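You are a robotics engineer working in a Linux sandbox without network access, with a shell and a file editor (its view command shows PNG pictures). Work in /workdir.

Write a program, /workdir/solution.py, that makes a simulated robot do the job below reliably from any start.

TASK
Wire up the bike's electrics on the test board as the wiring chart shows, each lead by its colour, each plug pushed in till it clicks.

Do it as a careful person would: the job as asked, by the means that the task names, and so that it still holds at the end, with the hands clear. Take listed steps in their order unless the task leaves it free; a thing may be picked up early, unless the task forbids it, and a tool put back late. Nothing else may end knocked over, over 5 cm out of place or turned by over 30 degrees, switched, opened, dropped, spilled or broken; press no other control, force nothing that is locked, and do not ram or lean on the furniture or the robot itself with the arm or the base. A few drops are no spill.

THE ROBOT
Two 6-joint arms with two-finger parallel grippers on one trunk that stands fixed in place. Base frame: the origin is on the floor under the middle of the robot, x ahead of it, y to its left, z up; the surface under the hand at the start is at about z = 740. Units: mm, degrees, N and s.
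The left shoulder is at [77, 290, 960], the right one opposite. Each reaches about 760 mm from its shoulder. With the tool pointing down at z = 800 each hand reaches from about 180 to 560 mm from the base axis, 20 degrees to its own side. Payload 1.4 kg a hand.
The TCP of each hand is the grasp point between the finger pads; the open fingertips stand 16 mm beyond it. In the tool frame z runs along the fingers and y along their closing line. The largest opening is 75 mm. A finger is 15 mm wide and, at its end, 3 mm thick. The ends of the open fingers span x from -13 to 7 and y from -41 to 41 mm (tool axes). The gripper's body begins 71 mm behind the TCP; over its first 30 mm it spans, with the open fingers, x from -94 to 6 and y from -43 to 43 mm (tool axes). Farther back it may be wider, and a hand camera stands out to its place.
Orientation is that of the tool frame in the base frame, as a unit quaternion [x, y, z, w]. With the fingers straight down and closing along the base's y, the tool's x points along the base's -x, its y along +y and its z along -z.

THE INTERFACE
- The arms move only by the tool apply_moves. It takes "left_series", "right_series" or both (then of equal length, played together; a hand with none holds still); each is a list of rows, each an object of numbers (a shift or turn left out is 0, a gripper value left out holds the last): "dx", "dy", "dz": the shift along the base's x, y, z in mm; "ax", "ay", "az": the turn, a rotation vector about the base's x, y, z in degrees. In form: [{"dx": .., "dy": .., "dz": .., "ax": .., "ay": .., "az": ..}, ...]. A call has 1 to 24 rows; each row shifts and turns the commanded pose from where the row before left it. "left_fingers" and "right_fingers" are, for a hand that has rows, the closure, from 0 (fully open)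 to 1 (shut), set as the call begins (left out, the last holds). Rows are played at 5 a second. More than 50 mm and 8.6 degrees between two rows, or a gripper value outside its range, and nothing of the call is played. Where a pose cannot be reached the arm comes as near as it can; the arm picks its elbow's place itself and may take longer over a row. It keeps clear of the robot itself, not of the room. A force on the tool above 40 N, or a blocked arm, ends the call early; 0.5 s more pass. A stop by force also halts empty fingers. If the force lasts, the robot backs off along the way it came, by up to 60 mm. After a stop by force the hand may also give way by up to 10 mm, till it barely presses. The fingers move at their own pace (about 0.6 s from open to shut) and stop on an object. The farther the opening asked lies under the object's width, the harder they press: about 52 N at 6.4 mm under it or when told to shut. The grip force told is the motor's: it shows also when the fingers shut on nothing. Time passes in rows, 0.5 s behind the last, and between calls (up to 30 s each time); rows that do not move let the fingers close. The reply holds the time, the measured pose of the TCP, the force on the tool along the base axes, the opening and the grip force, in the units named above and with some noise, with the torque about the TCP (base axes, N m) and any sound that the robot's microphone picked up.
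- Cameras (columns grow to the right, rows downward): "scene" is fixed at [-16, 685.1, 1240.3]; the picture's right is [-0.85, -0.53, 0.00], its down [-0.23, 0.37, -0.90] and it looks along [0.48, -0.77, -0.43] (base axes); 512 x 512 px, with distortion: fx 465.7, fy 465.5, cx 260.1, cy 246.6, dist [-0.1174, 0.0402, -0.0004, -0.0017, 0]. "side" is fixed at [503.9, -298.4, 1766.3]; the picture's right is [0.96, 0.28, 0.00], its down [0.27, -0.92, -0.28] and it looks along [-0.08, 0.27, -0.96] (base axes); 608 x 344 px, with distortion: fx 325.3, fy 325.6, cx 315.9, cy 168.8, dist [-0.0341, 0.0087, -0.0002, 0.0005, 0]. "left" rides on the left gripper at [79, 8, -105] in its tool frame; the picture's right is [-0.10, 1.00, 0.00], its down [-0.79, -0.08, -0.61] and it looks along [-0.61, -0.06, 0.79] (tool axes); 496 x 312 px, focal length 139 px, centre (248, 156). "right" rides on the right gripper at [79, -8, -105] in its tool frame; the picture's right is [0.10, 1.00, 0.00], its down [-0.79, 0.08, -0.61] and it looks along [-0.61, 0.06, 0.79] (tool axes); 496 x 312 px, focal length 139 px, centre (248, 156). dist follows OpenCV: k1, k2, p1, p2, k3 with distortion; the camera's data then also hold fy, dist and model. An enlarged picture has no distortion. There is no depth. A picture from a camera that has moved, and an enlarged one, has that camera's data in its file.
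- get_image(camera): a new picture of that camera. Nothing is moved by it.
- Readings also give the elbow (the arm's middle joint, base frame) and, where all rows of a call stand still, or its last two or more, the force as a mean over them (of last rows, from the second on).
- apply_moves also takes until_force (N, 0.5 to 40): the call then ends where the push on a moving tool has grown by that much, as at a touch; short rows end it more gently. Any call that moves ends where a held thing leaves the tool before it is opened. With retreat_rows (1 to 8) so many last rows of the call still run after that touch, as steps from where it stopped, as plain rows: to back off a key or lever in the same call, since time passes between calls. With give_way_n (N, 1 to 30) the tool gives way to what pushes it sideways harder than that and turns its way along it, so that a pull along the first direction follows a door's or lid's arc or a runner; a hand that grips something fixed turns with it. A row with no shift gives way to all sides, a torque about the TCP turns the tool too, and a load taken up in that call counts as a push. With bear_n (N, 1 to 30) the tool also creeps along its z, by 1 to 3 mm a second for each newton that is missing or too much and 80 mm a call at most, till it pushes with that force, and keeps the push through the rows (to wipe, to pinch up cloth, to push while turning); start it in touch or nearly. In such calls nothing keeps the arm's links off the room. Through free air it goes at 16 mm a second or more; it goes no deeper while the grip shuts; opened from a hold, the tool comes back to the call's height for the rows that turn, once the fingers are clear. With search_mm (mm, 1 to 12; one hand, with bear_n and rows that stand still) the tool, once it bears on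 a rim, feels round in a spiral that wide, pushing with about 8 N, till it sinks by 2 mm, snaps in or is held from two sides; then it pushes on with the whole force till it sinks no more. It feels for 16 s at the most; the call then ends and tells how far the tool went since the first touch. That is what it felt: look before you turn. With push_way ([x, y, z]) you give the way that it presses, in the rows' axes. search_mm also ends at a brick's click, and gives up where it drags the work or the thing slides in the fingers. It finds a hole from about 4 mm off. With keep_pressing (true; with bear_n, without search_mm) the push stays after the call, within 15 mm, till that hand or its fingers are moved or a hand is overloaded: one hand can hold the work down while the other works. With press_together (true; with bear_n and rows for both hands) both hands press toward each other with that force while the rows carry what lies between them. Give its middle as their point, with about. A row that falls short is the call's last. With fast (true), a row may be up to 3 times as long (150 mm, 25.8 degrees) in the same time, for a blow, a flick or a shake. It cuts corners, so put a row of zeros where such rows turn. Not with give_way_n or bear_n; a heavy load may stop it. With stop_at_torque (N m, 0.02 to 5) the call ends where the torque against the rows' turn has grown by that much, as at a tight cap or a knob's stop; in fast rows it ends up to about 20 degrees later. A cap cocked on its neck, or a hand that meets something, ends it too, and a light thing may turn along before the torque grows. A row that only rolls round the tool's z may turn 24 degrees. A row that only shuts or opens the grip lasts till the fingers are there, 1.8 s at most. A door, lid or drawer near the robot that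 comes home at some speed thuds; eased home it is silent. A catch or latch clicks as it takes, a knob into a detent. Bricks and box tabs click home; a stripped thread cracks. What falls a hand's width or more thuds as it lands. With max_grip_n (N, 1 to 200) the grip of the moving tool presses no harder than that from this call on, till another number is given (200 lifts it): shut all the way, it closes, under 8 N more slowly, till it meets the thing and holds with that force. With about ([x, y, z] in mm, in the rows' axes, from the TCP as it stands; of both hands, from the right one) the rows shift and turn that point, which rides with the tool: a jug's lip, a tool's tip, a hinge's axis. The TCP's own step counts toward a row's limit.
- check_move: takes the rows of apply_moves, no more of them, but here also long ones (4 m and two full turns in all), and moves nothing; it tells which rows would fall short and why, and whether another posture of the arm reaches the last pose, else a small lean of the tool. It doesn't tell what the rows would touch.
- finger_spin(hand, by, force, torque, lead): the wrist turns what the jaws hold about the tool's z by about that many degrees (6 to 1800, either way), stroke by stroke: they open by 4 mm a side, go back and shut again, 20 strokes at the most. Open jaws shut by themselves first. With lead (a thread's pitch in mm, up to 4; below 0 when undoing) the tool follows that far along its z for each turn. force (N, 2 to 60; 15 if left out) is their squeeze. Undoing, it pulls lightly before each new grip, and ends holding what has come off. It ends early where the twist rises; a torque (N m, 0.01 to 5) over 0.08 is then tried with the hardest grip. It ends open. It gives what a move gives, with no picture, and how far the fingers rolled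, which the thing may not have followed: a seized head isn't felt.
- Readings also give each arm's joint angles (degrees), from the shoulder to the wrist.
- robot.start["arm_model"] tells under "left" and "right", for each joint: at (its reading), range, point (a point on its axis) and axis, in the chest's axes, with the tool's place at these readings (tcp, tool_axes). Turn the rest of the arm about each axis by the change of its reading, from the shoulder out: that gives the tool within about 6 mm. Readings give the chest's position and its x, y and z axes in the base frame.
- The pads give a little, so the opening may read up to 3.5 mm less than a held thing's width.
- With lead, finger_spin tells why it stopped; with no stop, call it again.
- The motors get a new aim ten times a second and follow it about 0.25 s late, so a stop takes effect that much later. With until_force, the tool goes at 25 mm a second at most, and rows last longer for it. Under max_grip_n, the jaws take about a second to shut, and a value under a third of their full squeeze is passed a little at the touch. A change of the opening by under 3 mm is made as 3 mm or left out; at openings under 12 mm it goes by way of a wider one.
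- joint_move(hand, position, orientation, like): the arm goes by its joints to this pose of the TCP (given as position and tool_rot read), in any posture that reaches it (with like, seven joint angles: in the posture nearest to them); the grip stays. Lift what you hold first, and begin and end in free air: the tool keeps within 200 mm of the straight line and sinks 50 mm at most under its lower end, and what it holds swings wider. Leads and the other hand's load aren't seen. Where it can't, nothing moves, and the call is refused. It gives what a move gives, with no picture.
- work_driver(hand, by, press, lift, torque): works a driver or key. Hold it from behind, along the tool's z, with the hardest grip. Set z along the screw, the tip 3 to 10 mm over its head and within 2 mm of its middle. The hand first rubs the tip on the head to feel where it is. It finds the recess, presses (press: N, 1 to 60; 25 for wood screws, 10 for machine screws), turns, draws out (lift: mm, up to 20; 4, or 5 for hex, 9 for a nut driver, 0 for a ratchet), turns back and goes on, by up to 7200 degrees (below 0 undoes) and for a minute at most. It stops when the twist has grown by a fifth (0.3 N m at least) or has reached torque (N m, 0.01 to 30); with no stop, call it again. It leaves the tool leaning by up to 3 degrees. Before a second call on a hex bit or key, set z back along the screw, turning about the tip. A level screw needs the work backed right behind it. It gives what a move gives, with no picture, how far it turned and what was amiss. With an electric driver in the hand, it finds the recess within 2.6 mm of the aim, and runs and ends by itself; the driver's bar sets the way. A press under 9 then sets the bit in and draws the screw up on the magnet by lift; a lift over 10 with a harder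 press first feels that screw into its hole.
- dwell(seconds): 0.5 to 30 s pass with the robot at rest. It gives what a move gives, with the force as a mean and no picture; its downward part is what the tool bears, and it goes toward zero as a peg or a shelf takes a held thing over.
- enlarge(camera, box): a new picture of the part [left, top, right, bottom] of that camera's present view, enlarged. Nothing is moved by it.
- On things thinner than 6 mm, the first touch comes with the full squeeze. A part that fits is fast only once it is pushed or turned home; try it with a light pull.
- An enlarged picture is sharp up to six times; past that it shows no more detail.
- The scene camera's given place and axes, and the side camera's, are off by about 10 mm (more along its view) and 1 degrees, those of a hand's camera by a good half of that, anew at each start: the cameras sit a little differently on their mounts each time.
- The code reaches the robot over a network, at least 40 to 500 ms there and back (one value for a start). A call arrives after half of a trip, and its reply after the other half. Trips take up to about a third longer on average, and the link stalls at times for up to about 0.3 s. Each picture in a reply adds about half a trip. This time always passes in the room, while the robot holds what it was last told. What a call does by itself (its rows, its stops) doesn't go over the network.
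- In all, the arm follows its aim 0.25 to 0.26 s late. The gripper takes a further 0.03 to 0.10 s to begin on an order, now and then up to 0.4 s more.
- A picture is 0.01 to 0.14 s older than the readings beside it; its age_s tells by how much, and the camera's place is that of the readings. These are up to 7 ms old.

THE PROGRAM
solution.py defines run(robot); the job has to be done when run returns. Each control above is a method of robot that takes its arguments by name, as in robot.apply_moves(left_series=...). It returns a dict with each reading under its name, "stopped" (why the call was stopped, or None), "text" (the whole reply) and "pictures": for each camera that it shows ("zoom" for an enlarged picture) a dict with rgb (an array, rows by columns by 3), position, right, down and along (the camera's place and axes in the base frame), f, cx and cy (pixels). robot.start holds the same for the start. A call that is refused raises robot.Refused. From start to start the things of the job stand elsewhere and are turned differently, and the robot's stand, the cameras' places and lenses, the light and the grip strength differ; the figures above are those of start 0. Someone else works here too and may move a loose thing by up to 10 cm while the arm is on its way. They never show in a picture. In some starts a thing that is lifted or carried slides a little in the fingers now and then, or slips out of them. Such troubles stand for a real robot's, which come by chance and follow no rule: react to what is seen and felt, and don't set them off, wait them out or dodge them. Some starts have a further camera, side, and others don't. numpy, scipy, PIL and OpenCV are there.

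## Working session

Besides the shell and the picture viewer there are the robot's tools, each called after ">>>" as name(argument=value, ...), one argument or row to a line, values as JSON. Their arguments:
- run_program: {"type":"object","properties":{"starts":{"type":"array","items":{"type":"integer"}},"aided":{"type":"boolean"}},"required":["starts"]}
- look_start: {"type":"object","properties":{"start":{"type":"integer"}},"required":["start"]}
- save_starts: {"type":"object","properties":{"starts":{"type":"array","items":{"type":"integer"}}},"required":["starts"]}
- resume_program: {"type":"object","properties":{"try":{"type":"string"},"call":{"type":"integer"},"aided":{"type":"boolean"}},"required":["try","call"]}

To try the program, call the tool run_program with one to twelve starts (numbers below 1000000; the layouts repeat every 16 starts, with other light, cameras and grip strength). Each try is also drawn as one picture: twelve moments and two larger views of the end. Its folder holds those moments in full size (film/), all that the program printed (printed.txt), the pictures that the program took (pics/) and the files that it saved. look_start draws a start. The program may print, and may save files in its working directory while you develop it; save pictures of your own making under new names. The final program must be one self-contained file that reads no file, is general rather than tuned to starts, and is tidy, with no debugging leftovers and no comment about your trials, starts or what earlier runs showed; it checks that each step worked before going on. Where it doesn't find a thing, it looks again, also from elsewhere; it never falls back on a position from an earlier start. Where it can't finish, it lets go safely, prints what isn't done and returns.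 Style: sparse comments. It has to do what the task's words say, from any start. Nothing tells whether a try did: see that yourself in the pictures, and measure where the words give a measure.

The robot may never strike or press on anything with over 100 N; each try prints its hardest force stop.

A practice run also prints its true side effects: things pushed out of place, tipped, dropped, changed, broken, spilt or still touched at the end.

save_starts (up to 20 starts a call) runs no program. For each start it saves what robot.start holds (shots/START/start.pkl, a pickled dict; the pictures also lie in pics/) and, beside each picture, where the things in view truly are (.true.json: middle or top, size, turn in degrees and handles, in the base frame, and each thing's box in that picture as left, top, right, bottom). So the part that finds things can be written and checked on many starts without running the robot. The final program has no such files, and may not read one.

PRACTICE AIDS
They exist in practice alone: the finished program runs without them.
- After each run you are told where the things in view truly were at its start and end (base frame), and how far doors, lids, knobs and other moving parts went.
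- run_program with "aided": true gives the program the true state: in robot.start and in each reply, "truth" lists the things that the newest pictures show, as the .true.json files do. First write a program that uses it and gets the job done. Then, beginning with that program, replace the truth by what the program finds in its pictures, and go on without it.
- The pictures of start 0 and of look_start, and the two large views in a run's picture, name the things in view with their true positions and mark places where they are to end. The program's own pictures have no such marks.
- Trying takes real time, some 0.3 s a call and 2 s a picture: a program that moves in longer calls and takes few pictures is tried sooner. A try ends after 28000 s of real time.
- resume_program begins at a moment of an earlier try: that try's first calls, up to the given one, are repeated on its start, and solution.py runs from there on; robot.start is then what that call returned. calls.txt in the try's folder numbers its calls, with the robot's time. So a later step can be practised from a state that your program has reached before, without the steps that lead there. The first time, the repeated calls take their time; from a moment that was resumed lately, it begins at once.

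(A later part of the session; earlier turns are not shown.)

```bash
cd /workdir && cat src/60_hand.py src/70_job.py
```

```text
TILT, BITE, OPENING, HOVER = 35., -8.5, 25., 45.
SOCKET_BOX = [168, 85, 328, 186]
# Points of the fingers' front edges, the gripper's body and its camera (tool frame).
GRIPPER = np.array([[x, side * y, z] for side in (-1, 1) for x, y, z in
                    ((6, 16, 16), (-7, 16, 16), (-25, 20, -2), (-50, 28, -27), (-94, 43, -71), (6, 43, -71), (-94, 45, -110), (95, 25, -110))])
# What hangs from the fingers: the point of the tool that it hangs from, and its length down to the pin.
Load = collections.namedtuple('Load', 'hook length')


def over(thing, height=0., bite=BITE, tilt=TILT):
    """The tool's pose with its toes beside a plug or cord on the bench."""
    hand = tool([0, 0, 0], heading(thing[:3, 0]), tilt)
    return shifted(hand, np.r_[apply(thing, [bite, 0, 0])[:2], BENCH + height] - hand[:3, :3] @ TOE)


LYING = pose([0, 0, BENCH + BODY[2]], np.eye(3))
HELD = inverse(over(LYING)) @ LYING
WHOLE_LEAD = Load(apply(HELD, TAIL - [7, 0, 0]), CORD + 38)


class Hands(Station):
    """Takes plugs and cords up, lays them down and plugs them in."""

    def __init__(self, robot):
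        super().__init__(robot)
        self.filled = set()
        self.held = None

    def clear(self, hand):
        x, y, z = apply(inverse(self.world.frame()) @ hand, GRIPPER).T
        return not (((x > -12) & (z < 18)) | ((x > -4) & (z < 58)) | ((x > 22) & (z < 200)) | (y < 15 - SOCKETS[-1] / 2 - WALL_GAP)).any()

    def can_take(self, arm, thing, **grasp):
        return self.clear(over(thing, **grasp)) and arm.reaches(over(thing, **grasp), over(thing, HOVER + 25, **grasp))

    def facing(self, hole, gap, held):
        """The tool's pose with the held plug's pin that far in front of a hole."""
        tip = pose(hole - gap * way(self.world.facing), turn('z', self.world.facing))
        return tip @ pose(-PIN_TIP, np.eye(3)) @ inverse(held)

    def serves(self, arm, socket):
        hole = self.world.sockets()[socket]
        return arm.reaches(self.facing(hole, -35, HELD), shifted(self.facing(hole, 60, HELD), 35 * UP))

    def recognise(self, arm, colour, plug):
        """Looks closely at a plug from above it."""
        view = arm.look_at(plug[:3, 3], 32)
        seen, share = settle_on(view, colour, plug, 7.)
        if share < .7:
            others = [(p.pose, p.score) for p in find_plugs(view, self.world, [colour]) if distance(p.pose, plug) < 40]
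            seen, share = max(others + [(seen, share)], key=lambda pair: pair[1])
        note('close', colour=colour, plug=seen, share=share, moved=difference(seen, plug), crowding=crowding(view, colour, seen))
        if share < .45:
            raise Trouble(f'no {colour} plug there')
        return Plug(colour, seen, share, crowding(view, colour, seen))

    def hover(self, arm, plug):
        for _ in range(3):
            arm.travel(over(plug.pose, HOVER), opening=OPENING, still=2)
            before, plug = plug, self.recognise(arm, plug.colour, plug.pose)
            change = difference(plug.pose, before.pose)
            if not self.can_take(arm, plug.pose):
                break
            if np.linalg.norm(change[:2]) < 15 and abs(change[5]) < 15:
                return plug
        raise Trouble(f'the {plug.colour} plug lies otherwise than expected')

    def touch_down(self, arm, colour, plug):
        """Sets the toes on the bench beside a plug. Returns its pose and whether it lies flat."""
        arm.move(over(plug, 18), pace=15)
        for _ in range(3):
            arm.settle(over(plug, 18), 1.5)
            free = arm.aim
            arm.glide(over(plug, -6), pace=4, still=2)
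            toe = apply(arm.tool, TOE)[2]
            view = arm.look_at(apply(arm.tool, HELD[:3, 3]), 22)
            seen, share = fit_plug([view], colour, plug, lying(toe, 3.), 5.)
            pitch, rise = np.degrees(seen[2, 0]) + .8, seen[2, 3] - BODY[2] - .5 - toe
            flat = abs(pitch) < 3 and abs(rise) < 2
            if flat:
                seen, share = fit_plug([view], colour, seen, lying(toe, .15), 3.)
            off = (over(seen)[:3, 3] - arm.tool[:3, 3]) @ plug[:3, :3]
            note('touch', colour=colour, toe=toe - BENCH, pitch=pitch, rise=rise, share=share, off=off, plug=seen)
            if share < .4 or toe > BENCH + 6.5 or rise < -5.5:
                break
            if flat and abs(toe - BENCH) < 3.2:
                self.world.touches.append((arm.geometry, arm.read, arm.q))
            if -4 < off[0] < 3.5 and abs(off[1]) < 4.5:
                return seen, flat or (abs(pitch) < 8 and abs(rise) < 3)
            plug = seen
            self.rig.play({arm: [free]}, pace=12)
        raise Trouble(f'the fingers did not get down beside the {colour} plug')

    def pick(self, arm, plug, tolerance):
        """Takes a plug. Tells whether that hold will do for plugging in."""
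        plug = self.hover(arm, plug)
        if plug.crowding > tolerance:
            raise Trouble(f'something lies on or beside the {plug.colour} plug')
        seen, firm = self.touch_down(arm, plug.colour, plug.pose)
        arm.grip(0)
        note('shut', opening=arm.opening)
        if not 10.5 < arm.opening < 13.6:
            raise Trouble(f'the fingers did not close on the {plug.colour} plug alone')
        held = inverse(arm.tool) @ seen
        self.held = pose(held[:3, 3] * [1, 0, 1], turn('y', np.degrees(np.arctan2(-held[2, 0], held[0, 0]))))
        arm.move(shifted(arm.tool, 30 * UP - 10 * seen[:3, 0]), pace=15, still=0)
        self.still_holds(arm)
        return firm

    def pinch(self, arm, colour, cord, tilt):
        """Takes a cord where it lies on the bench."""
        arm.travel(over(cord, HOVER, 0, tilt), opening=OPENING - 3, still=2)
        view = arm.look_at(cord[:3, 3], 32)
        across = np.arange(-14, 14.1, .5)
        line = showing(view, colour, cord, patch((-4, 0, 4), across, 0)).reshape(3, -1).mean(0)
        line = ndimage.uniform_filter1d(line, 7) * (1 - (across / 30) ** 2)
        note('cord', colour=colour, cord=cord, best=line.max(), shift=across[line.argmax()])
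        if line.max() < .4:
            raise Trouble(f'no {colour} cord there')
        cord = cord @ pose([0, across[line.argmax()], 0], np.eye(3))
        arm.move(over(cord, 16, 0, tilt), pace=15)
        arm.settle(over(cord, 16, 0, tilt), 1.5)
        arm.glide(over(cord, -5, 0, tilt), pace=4, still=2)
        arm.grip(0)
        shut = arm.opening
        arm.move(shifted(arm.tool, 25 * UP), pace=12, still=0)
        note('shut', opening=shut, lifted=arm.opening)
        if not .6 < arm.opening < 5:
            raise Trouble(f'the fingers did not close on the {colour} cord alone')

    def still_holds(self, arm):
        if not 10.5 < arm.opening < 13.6:
            self.held = None
            raise Trouble('the plug slipped from the fingers')

    def let_go(self, arm):
        back = -unit(arm.tool[:3, 2] * [1, 1, 0] + 1e-6)
        self.held = None
        arm.grip(max(OPENING, arm.opening + 8))
        arm.move(shifted(arm.tool, 20 * UP + 4 * back), shifted(arm.tool, 50 * UP + 10 * back), pace=15, still=0)

    def lay_down(self, arm, spot):
        target = spot @ inverse(self.held)
        target = shifted(target, UP * max(0, BENCH - apply(target, TOE)[2]))
        arm.travel(shifted(target, 35 * UP - 25 * spot[:3, 0]), pace=25, still=0)
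        arm.move(shifted(target, 8 * UP), pace=12)
        arm.glide(shifted(target, -2 * UP), pace=4)
        self.let_go(arm)

    def landing(self, arm, load, spot):
        """The way that lays a hanging plug on a spot, pin toward the board, and its cord behind it."""
        foot, back = apply(spot, PIN_TIP + [8, 0, -BODY[2]]), -way(self.world.facing)
        run = min(load.length - 35, 170, foot[0] - 290)
        steps = [(-12, 55), (0, 0)] + [(k * (run + 10), -k * run) for k in (.5, 1)]
        return [arm.aloft(load.hook, foot + far * back + (load.length + high) * UP) for far, high in steps]

    def hoist(self, arm, load, foot, spot):
        """Lifts a load clear of all other cords, straight above its foot, and lands it on a spot."""
        start = apply(arm.tool, load.hook)
        top = np.array([np.clip(foot[0], 340, self.world.board[0] - 60), foot[1], BENCH + load.length + 55])
        arm.sweep([arm.within_reach(arm.aloft(load.hook, start + k * (top - start))) for k in (.3, .55, .8, 1)])
        note('hoisted', opening=arm.opening, hook=apply(arm.tool, load.hook), hand=arm.hand)
        if self.held is not None:
            self.still_holds(arm)
        path = self.landing(arm, load, spot)
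        arm.sweep(path[:1])
        note('hanging', opening=arm.opening, hook=apply(arm.tool, load.hook), hand=arm.hand)
        arm.sweep(path[1:])
        note('landed', opening=arm.opening, spot=spot, hand=arm.hand)
        if self.held is not None:
            self.still_holds(arm)

    def sight(self, arm, socket):
        """Brings the held plug before a socket and returns where that is."""
        hole = self.world.sockets()[socket]
        arm.travel(shifted(self.facing(hole, 60, self.held), 25 * UP), pace=25, still=0)
        arm.move(self.facing(hole, 30, self.held), pace=15)
        self.still_holds(arm)
        arm.settle(self.facing(hole, 28, self.held), tries=1)
        view = arm.look(SOCKET_BOX)
        self.world.sight(view, 6, self.filled)
        self.world.fit()
        note('sight', socket=socket, holes=list(view.holes), shift=self.world.locate(view, socket) - hole, held=self.held)
        return self.world.locate(view, socket)

    def plug_in(self, arm, socket):
        """Feels the held plug into a socket and pushes it home. Tells if it clicked."""
        hole, held = self.sight(arm, socket), self.held
        pin, ahead = apply(held, PIN_TIP), way(self.world.facing)

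        def depth():
            return (apply(arm.tool, pin) - hole) @ ahead

        for number, (left, up) in enumerate(((0, 0), (0, 2), (0, -2), (2, 0), (-2, 0), (0, 4))):
            aim = hole + left * way(self.world.facing + 90) + up * UP
            arm.move(self.facing(aim, 12, held), pace=10)
            arm.settle(self.facing(aim, 11, held))
            trace = []
            for gap in (7.5, 4.5, 1.5, -1.5):
                arm.glide(self.facing(aim, gap, held))
                trace.append((apply(arm.tool, pin) - hole) @ self.world.frame()[:3, :3])
            forces = np.array([1, 2, 4, 6, 8, 10])
            clicked = arm.push(arm.aim, pin, ahead, forces, .4 * forces + np.minimum(forces, 2.5))
            trace.append((apply(arm.tool, pin) - hole) @ self.world.frame()[:3, :3])
            probe, load = depth(), 10
            for peak in (29, 33, 36):
                if not clicked and depth() > ((2.3 if number == 0 else .5) if load else 4):
                    up_ramp, down_ramp = np.r_[np.linspace(load + 2.5, peak, 8), peak, peak], np.linspace(peak - 3.5, 0, 8)
                    forces = np.r_[up_ramp, down_ramp]
                    clicked = arm.push(arm.read, pin, ahead, forces, .4 * (forces - load) + np.r_[2 + 0 * up_ramp, 4 + 0 * down_ramp])
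                    trace.append((apply(arm.tool, pin) - hole) @ self.world.frame()[:3, :3])
                    load = 0
            note('try', socket=socket, aim=(left, up), trace=trace, clicked=clicked, stopped=self.rig.reading['stopped'])
            if clicked:
                self.filled.add(socket)
                self.let_go(arm)
                return True
            self.still_holds(arm)
            if probe < -3:
                break
        arm.move(self.facing(hole, 25, held), pace=10)
        return False


BENCH_BOX = [100, 0, 396, 186]
LANE = 115.
MOVES = 50


class Bench(Hands):
    """Keeps track of the loose plugs, the cords and the free room."""

    def __init__(self, robot):
        super().__init__(robot)
        self.chart, self.loose, self.looked = None, [], None
        self.map = {name: np.zeros(MAP_POINTS.shape[:2], np.float32) for name in COLOURS + ['mat']}

    def sockets_of(self, colour):
        return [i for i, name in enumerate(self.chart) if name == colour]

    def open_sockets(self, colour):
        return [i for i in self.sockets_of(colour) if i not in self.filled]

    def open_colours(self):
        return [colour for colour in COLOURS if self.open_sockets(colour)]

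    def plugs_of(self, colour, sure=.4):
        plugs = sorted([p for p in self.loose if p.colour == colour and p.score > sure], key=lambda p: -p.score)
        return plugs[:len(self.open_sockets(colour))]

    def seated(self, colour):
        return [self.world.sockets()[i] for i in self.sockets_of(colour) if i in self.filled]

    def side_arm(self, y):
        working = [arm for arm in self.arms if arm not in self.parked]
        return working[0] if len(working) == 1 and working[0].side * y > -70 else self.arms[int(y < 0)]

    def scan(self, y, back=150., height=190., arm=None):
        """Looks down on the bench and renews what is known of that part."""
        ends = self.world.sockets()[[-1, 0], 1]
        y = np.clip(y, ends[0] + 50, ends[1] + 20)
        arm = arm or self.side_arm(y)
        self.use(arm)
        arm.travel(arm.within_reach(tool([self.world.board[0] - back, y, BENCH + height], 0, 5)), opening=75)
        view, board = arm.look(BENCH_BOX), inverse(self.world.frame())
        maps, seen = bench_map(view, self.world, 2.)
        seen &= np.abs(MAP_POINTS[..., 1] - apply(board, view.camera[:3, 3])[1]) < 260
        for name, layer in maps.items():
            self.map[name][seen] = layer[seen]
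        covered = cv2.erode(seen.astype(np.uint8), disc(14))

        def in_view(plug):
            return on_map(covered, apply(board, plug.pose[:3, 3])) > 0

        found = find_plugs(view, self.world, self.open_colours())
        kept = [plug for plug in self.loose if not in_view(plug)]
        self.loose = kept + [plug for plug in found if in_view(plug) or all(distance(plug.pose, old.pose) > 25 for old in kept)]
        self.looked = view.camera[1, 3]
        note('scan', found=[(p.colour, p.pose, p.score, p.crowding) for p in found])

    def search(self, colour):
        """The loose plugs of a lead, freshly seen; looks from more and more places till they are found."""
        known = [plug.pose[1, 3] for plug in self.plugs_of(colour, .3)] or self.world.sockets()[self.sockets_of(colour), 1]
        near = np.mean(known)
        looks = [(near, 150, 190), (near + 60, 220, 170), (near - 60, 100, 160)]
        looks += [(y, back, 190) for back in (130, 240) for y in self.world.sockets()[[1, 5, 8, 12], 1]]
        for number, look in enumerate(looks):
            self.scan(*look)
            plugs = self.plugs_of(colour, .6 if number < 2 else .4)
            if len(plugs) == len(self.open_sockets(colour)) or (plugs and number):
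                break
        return plugs

    def free_spot(self, colour, y, suits, lanes=(), angles=(0,)):
        """The best bare place near y, out of the given lanes, for a plug of a lead that is lifted. Returns its cost too."""
        frame = self.world.frame()
        bare = (cv2.GaussianBlur(self.map['mat'], (0, 0), .8) > .5) | (cv2.dilate(self.map[colour], disc(4)) > .5)
        room = ndimage.minimum_filter1d(cv2.distanceTransform(bare.astype(np.uint8), cv2.DIST_L2, 3), 35, axis=0)[::12, ::4]
        depth, places = -MAP_POINTS[::12, ::4, 0], apply(frame, MAP_POINTS[::12, ::4] + BODY[2] * UP)
        cost = np.abs(places[..., 1] - y) + .8 * np.abs(depth - LANE) + 9 * np.maximum(36 - room, 0) + 20 * np.maximum(20 - room, 0)
        cost += 1e4 * ((depth < 80) | (places[..., 0] < 320)) + sum(15 * np.maximum(60 - np.abs(places[..., 1] - lane), 0) for lane in lanes)
        for angle in angles:
            left = cost.copy()
            for _ in range(60):
                i, j = np.unravel_index(left.argmin(), left.shape)
                spot = pose(places[i, j], turn('z', self.world.facing + angle))
                if left[i, j] < 1e4 and suits(spot):
                    return left[i, j], spot
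                left[max(i - 1, 0):i + 2, max(j - 3, 0):j + 4] = np.inf
        return np.inf, None

    def check(self):
        """Looks along the board; a socket whose hole shows is empty."""
        self.rig.popped = False
        groups = np.array_split(np.arange(len(SOCKETS)), 4)
        for group in groups[::self.side_arm(0).side]:
            holes = self.world.sockets()[group]
            arm = self.side_arm(holes[:, 1].mean())
            self.use(arm)
            arm.travel(arm.within_reach(tool([self.world.board[0] - 120, holes[:, 1].mean(), BENCH + 130], 0, 45)), opening=75)
            view = arm.look_at(holes, 25)
            spots = find_holes(view, HOLE_RADIUS * view.scale(holes.mean(0)) * np.array([.8, 1]))
            for socket, hole in zip(group, holes):
                if len(spots) and np.linalg.norm(spots - view.project(hole), axis=1).min() < 4 * view.scale(hole):
                    note('empty', socket=socket)
                    self.filled.discard(socket)


class Wiring(Bench):
    """Decides which plug goes where next, and keeps at it till the board matches the chart."""

    def __init__(self, robot):
        super().__init__(robot)
        self.served, self.current, self.shunned = {}, None, []
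        self.setbacks = collections.Counter()

    def next_colour(self):
        """The lead whose cord will bury the fewest loose plugs; one that was begun goes first, a troublesome one waits."""
        def cost(colour):
            a, b = self.world.sockets()[self.sockets_of(colour)]
            depth = 35 + .43 * np.sqrt(CORD ** 2 - (a - b) @ (a - b))
            t = np.linspace(-1, 1, 41)[:, None]
            cord = (a + b) / 2 + t * (a - b) / 2 - depth * np.sqrt(1 - np.abs(t) ** 1.5) * way(self.world.facing)
            risk = 0
            for other in set(self.open_colours()) - {colour}:
                near = [np.exp(-(np.linalg.norm((cord - p.pose[:3, 3])[:, :2], axis=1).min() / 35) ** 2) for p in self.plugs_of(other)]
                risk += sum(near) + 2 * min(near, default=0)
            return risk + 8 * len(self.open_sockets(colour)) - 8 * (colour == self.current) + 20 * (self.setbacks[colour] // 5)
        return min(self.open_colours(), key=cost)

    def lands(self, arm, load, spot, takers):
        return any(self.can_take(taker, spot) for taker in takers) and arm.reaches(*self.landing(arm, load, spot))

    def plan(self, arm, colour):
        """For a lead that is lifted whole: the socket for the held plug, None if the other arm must go on, and the spot for the other."""
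        ys = self.world.sockets()[:, 1]
        wishes = [(first, ys[first] + np.clip(ys[second] - ys[first], -100, 100), self.served[second])
                  for first, second in itertools.permutations(self.sockets_of(colour)) if arm in self.served[first]]
        wishes = wishes or [(None, -70. * arm.side, [other for other in self.arms if other is not arm])]
        middle = np.mean([y for _, y, _ in wishes])
        if abs(middle - self.looked) > 130:
            self.scan(middle, arm=arm)
        plans = []
        for first, y, takers in wishes:
            lanes = [] if first is None else [ys[first]]
            cost, spot = self.free_spot(colour, y, lambda spot: all(abs(spot[1, 3] - lane) < 220 for lane in lanes)
                                        and self.lands(arm, WHOLE_LEAD, spot, takers), lanes)
            plans.append((cost, first, spot))
        cost, first, spot = min(plans, key=lambda plan: plan[0])
        note('plan', colour=colour, hand=arm.hand, socket=first, spot=spot, cost=cost)
        if spot is None:
            raise Trouble(f'there is no room for the {colour} lead')
        return first, spot

    def put_down(self, arm, colour):
        """Lays the held plug on a bare place near by."""
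        ahead = way(self.world.facing)
        gap = (self.world.frame()[:3, 3] - apply(arm.tool @ self.held, PIN_TIP)) @ ahead
        if gap < 15:
            arm.move(shifted(arm.tool, (gap - 25) * ahead), pace=8)
        partners = self.seated(colour) + [plug.pose[:3, 3] for plug in self.plugs_of(colour)]

        def suits(spot):
            hand = spot @ inverse(self.held)
            return (all(np.linalg.norm(spot[:3, 3] - partner) < 250 for partner in partners)
                    and self.clear(hand) and arm.reaches(hand, shifted(hand, 75 * UP)))

        _, spot = self.free_spot(colour, arm.tool[1, 3] + 20 * arm.side, suits, [p[1] for p in partners], (0, -35 * arm.side))
        note('put', colour=colour, spot=spot)
        if spot is None:
            raise Trouble(f'there is no room to lay the {colour} plug down')
        self.lay_down(arm, spot)
        self.loose.append(Plug(colour, spot, .5))

    def cord_grips(self, colour, plugs):
        """Places where the cord can be pinched, best first, each with the length from there to its loose pin."""
        frame, grips = self.world.frame(), []
        starts = [(inverse(frame) @ plug.pose @ pose(TAIL, turn('z', 180)), 1) for plug in plugs]
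        starts = starts or [(pose(apply(inverse(frame), hole) - [35, 0, 0], turn('z', 180)), -1) for hole in self.seated(colour)]
        cords = np.max([self.map[name] for name in COLOURS], 0)
        beside = patch(np.arange(-12, 13, 2), np.r_[-16:-5:2, 6:17:2], 0)
        for start, sense in starts:
            for k, cord in enumerate(follow_cord(self.map[colour], start[:3, 3], heading(start[:3, 0])), 1):
                length = 46 + (6 * k if sense > 0 else CORD - 6 * k)
                clutter = on_map(cords, apply(cord, beside)).mean() + .3 * (1 - on_map(self.map['mat'], apply(cord, beside)).mean())
                if 85 < length < 310 and on_map(self.map[colour], cord[:3, 3]) > .3:
                    grips.append((8 * clutter + abs(length - 105) / 100, frame @ cord, length))
        return [grip[1:] for grip in sorted(grips, key=lambda grip: grip[0])]

    def tug(self, colour, plugs):
        """Lifts a plug that cannot be gripped by its cord, and lands it in the open."""
        seated, sockets = self.seated(colour), self.open_sockets(colour)
        takers = self.served[sockets[0]] if seated else self.arms
        self.shunned = []
        for cord, length in self.cord_grips(colour, plugs)[:40:2]:
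            arms = sorted(self.arms, key=lambda arm: -arm.side * cord[1, 3])
            senses = sorted([cord, cord @ nudge([0, 0, 0, 0, 0, 180])], key=lambda sense: -sense[0, 0])
            holds = (hold for hold in itertools.product(arms, senses, (20., 35.)) if self.can_take(*hold[:2], bite=0, tilt=hold[2]))
            arm, cord, tilt = next(holds, (None,) * 3)
            if arm is None:
                continue
            rest = CORD + 46 - length
            load = Load(TOE, min(length, rest - 120) if seated else length)

            def suits(spot):
                slack = all(np.linalg.norm(apply(hand, TOE) - hole) < rest for hand in self.landing(arm, load, spot) for hole in seated)
                return slack and self.lands(arm, load, spot, takers)

            y = (cord[1, 3] + self.world.sockets()[sockets[0], 1]) / 2 if seated else cord[1, 3]
            _, spot = self.free_spot(colour, y, suits, [hole[1] for hole in seated])
            if spot is not None:
                note('tug', colour=colour, hand=arm.hand, cord=cord, length=length, tilt=tilt, spot=spot)
                self.use(arm)
                self.pinch(arm, colour, cord, tilt)
                self.hoist(arm, load, cord[:3, 3], spot)
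                self.let_go(arm)
                self.loose.append(Plug(colour, spot, .5))
                return
        raise Trouble(f'the {colour} lead cannot be got at')

    def advance(self, colour):
        """One move toward having this lead plugged in."""
        plugs, sockets = self.search(colour), self.open_sockets(colour)
        whole, tolerance = len(sockets) == 2, 1 + self.setbacks[colour] / 2
        options = [(plug, arm) for plug in plugs for arm in (self.arms if whole else self.served[sockets[0]])
                   if plug.crowding < tolerance + 1.5 and all(distance(plug.pose, old) > 12 for old in self.shunned)
                   and self.can_take(arm, plug.pose)]
        if not options or FORCE_TUG(self, colour):
            return self.tug(colour, plugs)

        def cost(plug, arm):
            served = sum(arm in self.served[socket] for socket in sockets)
            return (3, .5, 0)[served] + plug.crowding - plug.score - plug.pose[0, 0] - arm.side * plug.pose[1, 3] / 300

        plug, arm = min(options, key=lambda option: cost(*option))
        self.use(arm)
        socket, spot = self.plan(arm, colour) if whole else (sockets[0], None)
        note('take', colour=colour, hand=arm.hand, plug=plug.pose, socket=socket)
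        self.shunned.append(plug.pose)
        firm = self.pick(arm, plug, tolerance)
        self.shunned, self.loose = [], [other for other in self.loose if other.colour != colour]
        if whole:
            foot = next((other for other in plugs if other is not plug), plug)
            self.hoist(arm, WHOLE_LEAD, apply(foot.pose, PIN_TIP / 2), spot)
            self.loose.append(Plug(colour, spot, .5))
        if socket is None:
            self.put_down(arm, colour)
        elif not firm or not self.plug_in(arm, socket):
            raise Trouble(f'the {colour} plug did not go in')

    def recover(self, colour):
        """Lays down what is held and frees the hands."""
        for arm in self.arms:
            if arm not in self.parked:
                with contextlib.suppress(Trouble):
                    if self.held is not None:
                        self.put_down(arm, colour)
                with contextlib.suppress(Trouble):
                    if arm.tool[2, 3] < BENCH + 55:
                        self.let_go(arm)
                    elif arm.opening < 20:
                        arm.grip(OPENING)
        self.held = None

    def work(self):
        self.chart = self.survey()
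        for socket, hole in enumerate(self.world.sockets()):
            arms = sorted(self.arms, key=lambda arm: -arm.side * hole[1])
            self.served[socket] = [arm for arm in arms if self.serves(arm, socket)] or arms[:1]
        for y in self.world.sockets()[[11, 7, 2], 1]:
            self.scan(y)
        for _ in range(MOVES):
            try:
                if self.rig.popped or not self.open_colours():
                    self.check()
                    if not self.open_colours():
                        break
                self.current = self.next_colour()
                self.advance(self.current)
            except Trouble as trouble:
                note('trouble', colour=self.current, text=str(trouble))
                self.setbacks[self.current] += 1
                self.recover(self.current)


def run(robot):
    job = Wiring(robot)
    try:
        job.work()
    except Trouble as trouble:
        print('Stopped:', trouble)
    for arm in job.arms:
        with contextlib.suppress(Trouble):
            if job.chart is not None:
                job.park(arm)
    if job.chart is None:
        print('Not done: no lead is plugged in.')
    elif job.open_colours():
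        print('Not done:', ', '.join(job.open_colours()))
    else:
        print('All leads are plugged in.')
```

```bash
cd /workdir && cat src/20_board.py src/50_survey.py
```

```text
def find_holes(view, radii):
    """Dark round spots on an evenly bright ground, as pixel positions."""
    grey = cv2.GaussianBlur(view.grey(), (0, 0), .7)
    best = np.zeros_like(grey)
    size, level = np.zeros_like(grey), np.zeros_like(grey)
    for radius in radii:
        smooth = cv2.GaussianBlur(grey, (0, 0), radius * .3)
        ring = []
        for angle in np.arange(16) * np.pi / 8:
            shift = np.float32([[1, 0, (1.7 * radius + 2) * np.cos(angle)], [0, 1, (1.4 * radius + 1.5) * np.sin(angle)]])
            ring.append(cv2.warpAffine(smooth, shift, (WIDTH, HEIGHT)))
        low, high = np.min(ring, 0), np.max(ring, 0)
        core = cv2.GaussianBlur(grey, (0, 0), radius * .45)
        score = (low - core - .7 * (high - low)) / (high + 15)
        better = score > best
        best[better], size[better], level[better] = score[better], radius, np.mean(ring, 0)[better]
    found = []
    for v, u in zip(*np.nonzero((best > .12) & (best == cv2.dilate(best, np.ones((9, 9)))))):
        reach = 1.5 * size[v, u] + 1.5
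        offsets = np.stack(np.meshgrid(*[np.linspace(-reach, reach, 21)] * 2), -1)
        offsets = offsets[np.linalg.norm(offsets, axis=-1) <= reach]
        centre = np.array([u + .5, v + .5])
        for _ in range(3):
            depth = level[v, u] - sample(grey, centre + offsets)
            weight = np.clip(depth / depth.max() - .3, 0, .4)
            centre = centre + weight @ offsets / weight.sum()
        found.append(centre)
    return np.reshape(found, (-1, 2))


def find_tips(view):
    """Both fingertips against a bright ground, or None."""
    grey = cv2.GaussianBlur(view.grey(), (0, 0), .8)
    scale = view.scale(view.tool[:3, 3])
    tips = []
    for sign in (-1, 1):
        body = view.project(apply(view.tool, [-12, sign * (view.opening / 2 + 8), -12]))
        expected = view.project(apply(view.tool, tip_point(sign, view.opening)))
        near = np.linalg.norm(pixel_grid() - expected, axis=-1) < 24 * scale
        dark, bright = np.percentile(grey[near], [4, 60])
        if bright < 1.5 * dark + 10:
            return None
        mask = (grey < dark + .4 * (bright - dark)).astype(np.uint8)
        thick = cv2.morphologyEx(mask, cv2.MORPH_OPEN, disc(.9 * scale))
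        labels, count = ndimage.label(thick)
        lower = np.linalg.norm(pixel_grid() - body, axis=-1) < 22 * scale
        if not count or not (labels[lower] > 0).any():
            return None
        finger = labels == np.bincount(labels[lower & (labels > 0)]).argmax()
        points = pixel_grid()[finger & near]
        if len(points) < 20:
            return None
        outward = unit(expected - body)
        reach = points @ outward
        tips.append(points[reach > reach.max() - 1.5 * scale].mean(0))
    return np.array(tips)


def tip_point(sign, opening):
    return np.array([TIP[0], sign * (opening / 2 + TIP[1]), TIP[2]])


def pixel_grid():
    return np.stack(np.meshgrid(np.arange(WIDTH) + .5, np.arange(HEIGHT) + .5), -1)


def disc(radius):
    return cv2.getStructuringElement(cv2.MORPH_ELLIPSE, (2 * int(round(radius)) + 1,) * 2)


def match_row(views):
    """Tells which spot is which socket, in pictures taken from one place. True if that is certain."""
    spots = [(view, pixel) for view in views for pixel in find_holes(view, (2.2, 3, 4.2))]
    spots = [(view, pixel) for view, pixel in spots if 330 < view.on_level(pixel, BENCH + SOCKET_HEIGHT)[0] < 800]
    if len(spots) < 9:
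        return False
    flat = np.array([view.flat(pixel) for view, pixel in spots])
    lines = [(flat[i], unit(flat[j] - flat[i])) for i, j in itertools.permutations(range(len(flat)), 2)
             if flat[i, 0] - flat[j, 0] > .4]
    if not lines:
        return False
    offside = [np.abs((flat - origin) @ [along[1], -along[0]]) for origin, along in lines]
    line = int(np.argmax([np.maximum(.005 - d, 0).sum() for d in offside]))
    members = np.nonzero(offside[line] < .005)[0]
    place = (flat[members] - lines[line][0]) @ lines[line][1]
    distinct = np.sort(place)
    distinct = distinct[np.r_[True, np.diff(distinct) > .01]]
    if len(distinct) < 9:
        return False
    triples = SOCKETS[list(itertools.combinations(range(len(SOCKETS)), 3))] / 500
    best = (0, None)
    for picks in itertools.product((0, 1, 2), (len(distinct) // 2 - 1, len(distinct) // 2), (-3, -2, -1)):
        t = np.broadcast_to(distinct[list(picks)], triples.shape)
        a, b, c = np.linalg.solve(np.stack([triples, np.ones_like(t), -triples * t], -1), t[..., None])[..., 0].T
        expected = (a[:, None] * SOCKETS / 500 + b[:, None]) / (c[:, None] * SOCKETS / 500 + 1)
        score = np.maximum(1 - (np.abs(expected[..., None] - distinct).min(-1) / .007) ** 2, 0).sum(1) * (np.abs(c) < .4)
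        if score.max() > best[0]:
            best = score.max(), expected[score.argmax()]
    if best[0] < 9.5:
        return False
    for index, t in zip(members, place):
        socket = int(np.abs(best[1] - t).argmin())
        if abs(best[1][socket] - t) < .007:
            spots[index][0].holes[socket] = spots[index][1]
    return True


class World:
    """The board's pose and both arms' errors, fitted to all sightings of sockets and fingertips."""

    def __init__(self, geometries):
        self.geometries, self.views, self.touches = geometries, [], []
        self.board = None

    @property
    def facing(self):
        return self.board[2]

    def sockets(self, board=None):
        x, y, facing = self.board if board is None else board
        return [x, y, BENCH + SOCKET_HEIGHT] + np.outer(SOCKETS - SOCKETS[-1] / 2, way(facing - 90))

    def frame(self):
        """Origin on the bench under the middle of the board's front; x into the board."""
        return pose([*self.board[:2], BENCH], turn('z', self.facing))

    def sight(self, view, tolerance=12., filled=()):
        """Notes the empty sockets that a picture shows, given the fit so far."""
        sockets = self.sockets()
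        expected = view.project(sockets)
        visible = [i for i in np.nonzero(inside(expected, -30))[0] if i not in filled]
        if not visible:
            return
        scales = np.array([view.scale(sockets[i]) for i in visible])
        spots = find_holes(view, HOLE_RADIUS * np.geomspace(.8 * scales.min(), scales.max(), 3))
        if not len(spots):
            return
        gaps = (spots[None] - expected[visible, None]) / scales[:, None, None]
        shifts = gaps[np.linalg.norm(gaps, axis=-1) < tolerance]
        if not len(shifts):
            return
        fits = [np.linalg.norm(gaps - shift, axis=-1) for shift in shifts]
        limit = 1.5 + .15 * tolerance
        miss = fits[int(np.argmax([np.maximum(limit - m.min(1), 0).sum() - .05 * np.linalg.norm(s) for m, s in zip(fits, shifts)]))]
        view.holes = {int(i): spots[m.argmin()] for i, m in zip(visible, miss) if m.min() < limit}
        self.views.append(view)

    def locate(self, view, socket):
        """Where a socket lies for the arm in the posture of this picture."""
        sockets, seen = self.sockets(), list(view.holes)
        if not seen:
            return sockets[socket]
        weight = 1 / (.3 + np.abs(SOCKETS[seen] - SOCKETS[socket])[:, None] / 100) / view.scale(sockets[socket])
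        pixels = np.array(list(view.holes.values()))
        fit = least_squares(lambda shift: np.r_[((view.project(sockets[seen] + shift) - pixels) * weight).ravel(), shift], np.zeros(3))
        return sockets[socket] + fit.x

    def misses(self, geometry):
        """The misses of one arm's sightings as a function of the board's pose and the arm's errors."""
        views = [v for v in self.views if v.geometry is geometry and v.holes]
        touches = [t for t in self.touches if t[0] is geometry]
        read = np.reshape([v.read for v in views] + [t[1] for t in touches], (-1, 4, 4))
        q = np.reshape([v.q for v in views] + [t[2] for t in touches], (-1, 6))
        rows = np.reshape([(n, i, *v.flat(p), v.f, len(v.holes)) for n, v in enumerate(views) for i, p in v.holes.items()], (-1, 6))
        tips = np.reshape([(*tip_point(s, v.opening), *v.flat(p)) for v in self.views
                           if v.geometry is geometry and v.tips is not None for s, p in zip((-1, 1), v.tips)], (-1, 5))
        owner = rows[:, 0].astype(int)

        def misses(x):
            seat, tools = geometry.seat(x[3:]), geometry.true_tool(read, q, x[3:])
            cameras = (tools @ seat)[owner]
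            local = np.einsum('na,nab->nb', self.sockets(x[:3])[rows[:, 1].astype(int)] - cameras[:, :3, 3], cameras[:, :3, :3])
            miss = local[:, :2] / local[:, 2:] - rows[:, 2:4]
            # Play in the joints shifts all of a picture's spots together.
            shared = np.stack([np.bincount(owner, m, len(read))[owner] for m in miss.T], 1) / rows[:, 5:]
            local = apply(inverse(seat), tips[:, :3])
            return np.r_[((miss - shared) / (.3 / rows[:, 4:5] + .0008)).ravel(), (shared / (.003 * np.sqrt(rows[:, 5:]))).ravel(),
                         ((local[:, :2] / local[:, 2:] - tips[:, 3:]) / .002).ravel(),
                         (tools[len(views):, 2] @ np.r_[TOE, 1] - BENCH) / .7]
        return misses

    def fit(self, loose=6., rounds=3):
        if self.board is None:
            seen = [(SOCKETS[i] - SOCKETS[-1] / 2, v.on_level(p, BENCH + SOCKET_HEIGHT)) for v in self.views for i, p in v.holes.items()]
            along, middle = np.polyfit([s for s, _ in seen], [p for _, p in seen], 1)
            self.board, loose, rounds = np.r_[middle[:2], heading(along) + 90], 100, 9
        size = len(Geometry.SPREAD)
        functions = [self.misses(g) for g in self.geometries]
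        parts = [np.r_[:3, 3 + k * size:3 + (k + 1) * size] for k in range(2)]
        firmness = np.r_[0, 0, 0, np.tile(Geometry.SPREAD, 2) ** -2]
        x = np.r_[self.board, self.geometries[0].errors, self.geometries[1].errors]
        for softness in np.r_[np.geomspace(loose, 2, rounds), 2]:
            normal, slope = np.diag(firmness + 1e-4), firmness * x
            for misses, part in zip(functions, parts):
                miss = misses(x[part])
                jac = np.array([misses(x[part] + .01 * e) - miss for e in np.eye(len(part))]) / .01
                weighted = jac / (1 + (miss / softness) ** 2)
                normal[np.ix_(part, part)] += weighted @ jac.T
                slope[part] += weighted @ miss
            x = x - np.linalg.solve(normal, slope)
        self.board = x[:3]
        for geometry, part in zip(self.geometries, parts):
            geometry.errors = x[part[3:]]
        for view in self.views:
            view.update()


FINGER_BOX = [149, 70, 347, 194]


class Station:
    """The robot at the board: what it knows of both, and the turn-taking of its arms."""

    def __init__(self, robot):
        self.rig = Rig(robot)
        self.arms = self.rig.arms
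        self.world = World([arm.geometry for arm in self.arms])
        self.parked = set()

    def park(self, arm):
        if arm not in self.parked:
            end = self.world.sockets()[0 if arm.side > 0 else -1]
            arm.travel(tool([280, arm.side * np.clip(arm.side * end[1] - 20, 340, 400), 1000], 0, 10))
            self.parked.add(arm)

    def use(self, arm):
        for other in self.arms:
            if other is not arm:
                self.park(other)
        self.parked.discard(arm)

    def find_board(self):
        rows = {}
        for x, y, z, tilt in ((380, 170, 940, 45), (360, 130, 920, 40), (350, 200, 980, 45), (400, 150, 900, 50), (330, 140, 960, 35)):
            self.rig.mirrored(x, y, z, tilt)
            for arm in self.arms:
                if arm not in rows:
                    views = [arm.look([u, 30, u + 198, 154]) for u in (20, 149, 278)]
                    if match_row(views):
                        rows[arm] = views
            if len(rows) == 2:
                break
        else:
            raise Trouble('the row of sockets was not found')
        self.world.views += [view for views in rows.values() for view in views]
        self.world.fit()
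        for arm, views in rows.items():
            beside = np.concatenate([self.world.sockets() + side * way(self.world.facing + 90) for side in (-9, 9)])
            arm.geometry.white = np.median(np.concatenate(
                [sample(view.rgb, view.project(beside))[inside(view.project(beside), 5)] for view in views]), 0)

    def calibrate(self, arm, views):
        """Sights the sockets from several postures; the brightest of these pictures together show the fingertips."""
        self.use(arm)
        for x, y, z, yaw, tilt in ((350, 60, 900, 25, 25), (380, -20, 830, 0, 40), (370, 150, 815, -25, 35), (370, 300, 830, 20, 40)):
            arm.move(tool([x, arm.side * y, z], arm.side * yaw, tilt))
            views.append(arm.look(FINGER_BOX))
            self.world.sight(views[-1])
            self.world.fit()
        for y in (100, 200, 0, None):
            fingers = copy.copy(views[-1])
            fingers.rgb, fingers.holes = np.max([view.rgb for view in views], 0), {}
            fingers.tips = find_tips(fingers)
            if fingers.tips is not None:
                break
            if y is None:
                raise Trouble(f'the {arm.hand} fingertips were not found')
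            arm.move(tool([370, arm.side * y, 980], 0, 60))
            views.append(arm.look(FINGER_BOX))
        self.world.views.append(fingers)
        self.world.fit(30, 6)

    def survey(self):
        """Finds the board, calibrates the arms and returns the chart."""
        self.rig.mirrored(370, 170, 1000, 78)
        fingers = [arm.look(FINGER_BOX) for arm in self.arms]
        charts = [arm.look([124 - 24 * arm.side, 20, 372 - 24 * arm.side, 176]) for arm in self.arms]
        self.find_board()
        for arm, view in zip(self.arms, fingers):
            self.calibrate(arm, [view])
        self.rig.wall = self.world.sockets()[-1, 1] - WALL_GAP
        for view in charts:
            view.update()
        readings = {read_chart(view, self.world) for view in charts} - {None}
        for (x, y, z, tilt), arm in itertools.product(((390, 130, 1030, 80), (360, 200, 1060, 84), (400, 90, 980, 76)), self.arms):
            if len(readings) == 1:
                break
            self.use(arm)
            centre = self.world.frame() @ pose([200, 0, 320], np.eye(3))
            place = np.array([x, arm.side * y, z])
            arm.travel(tool(place, np.clip(heading(centre[:3, 3] - place), -15, 15), tilt))
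            readings = {read_chart(arm.look_at(centre[:3, 3], 200), self.world)} - {None}
        if len(readings) != 1:
            raise Trouble('the chart could not be read')
        return readings.pop()
```

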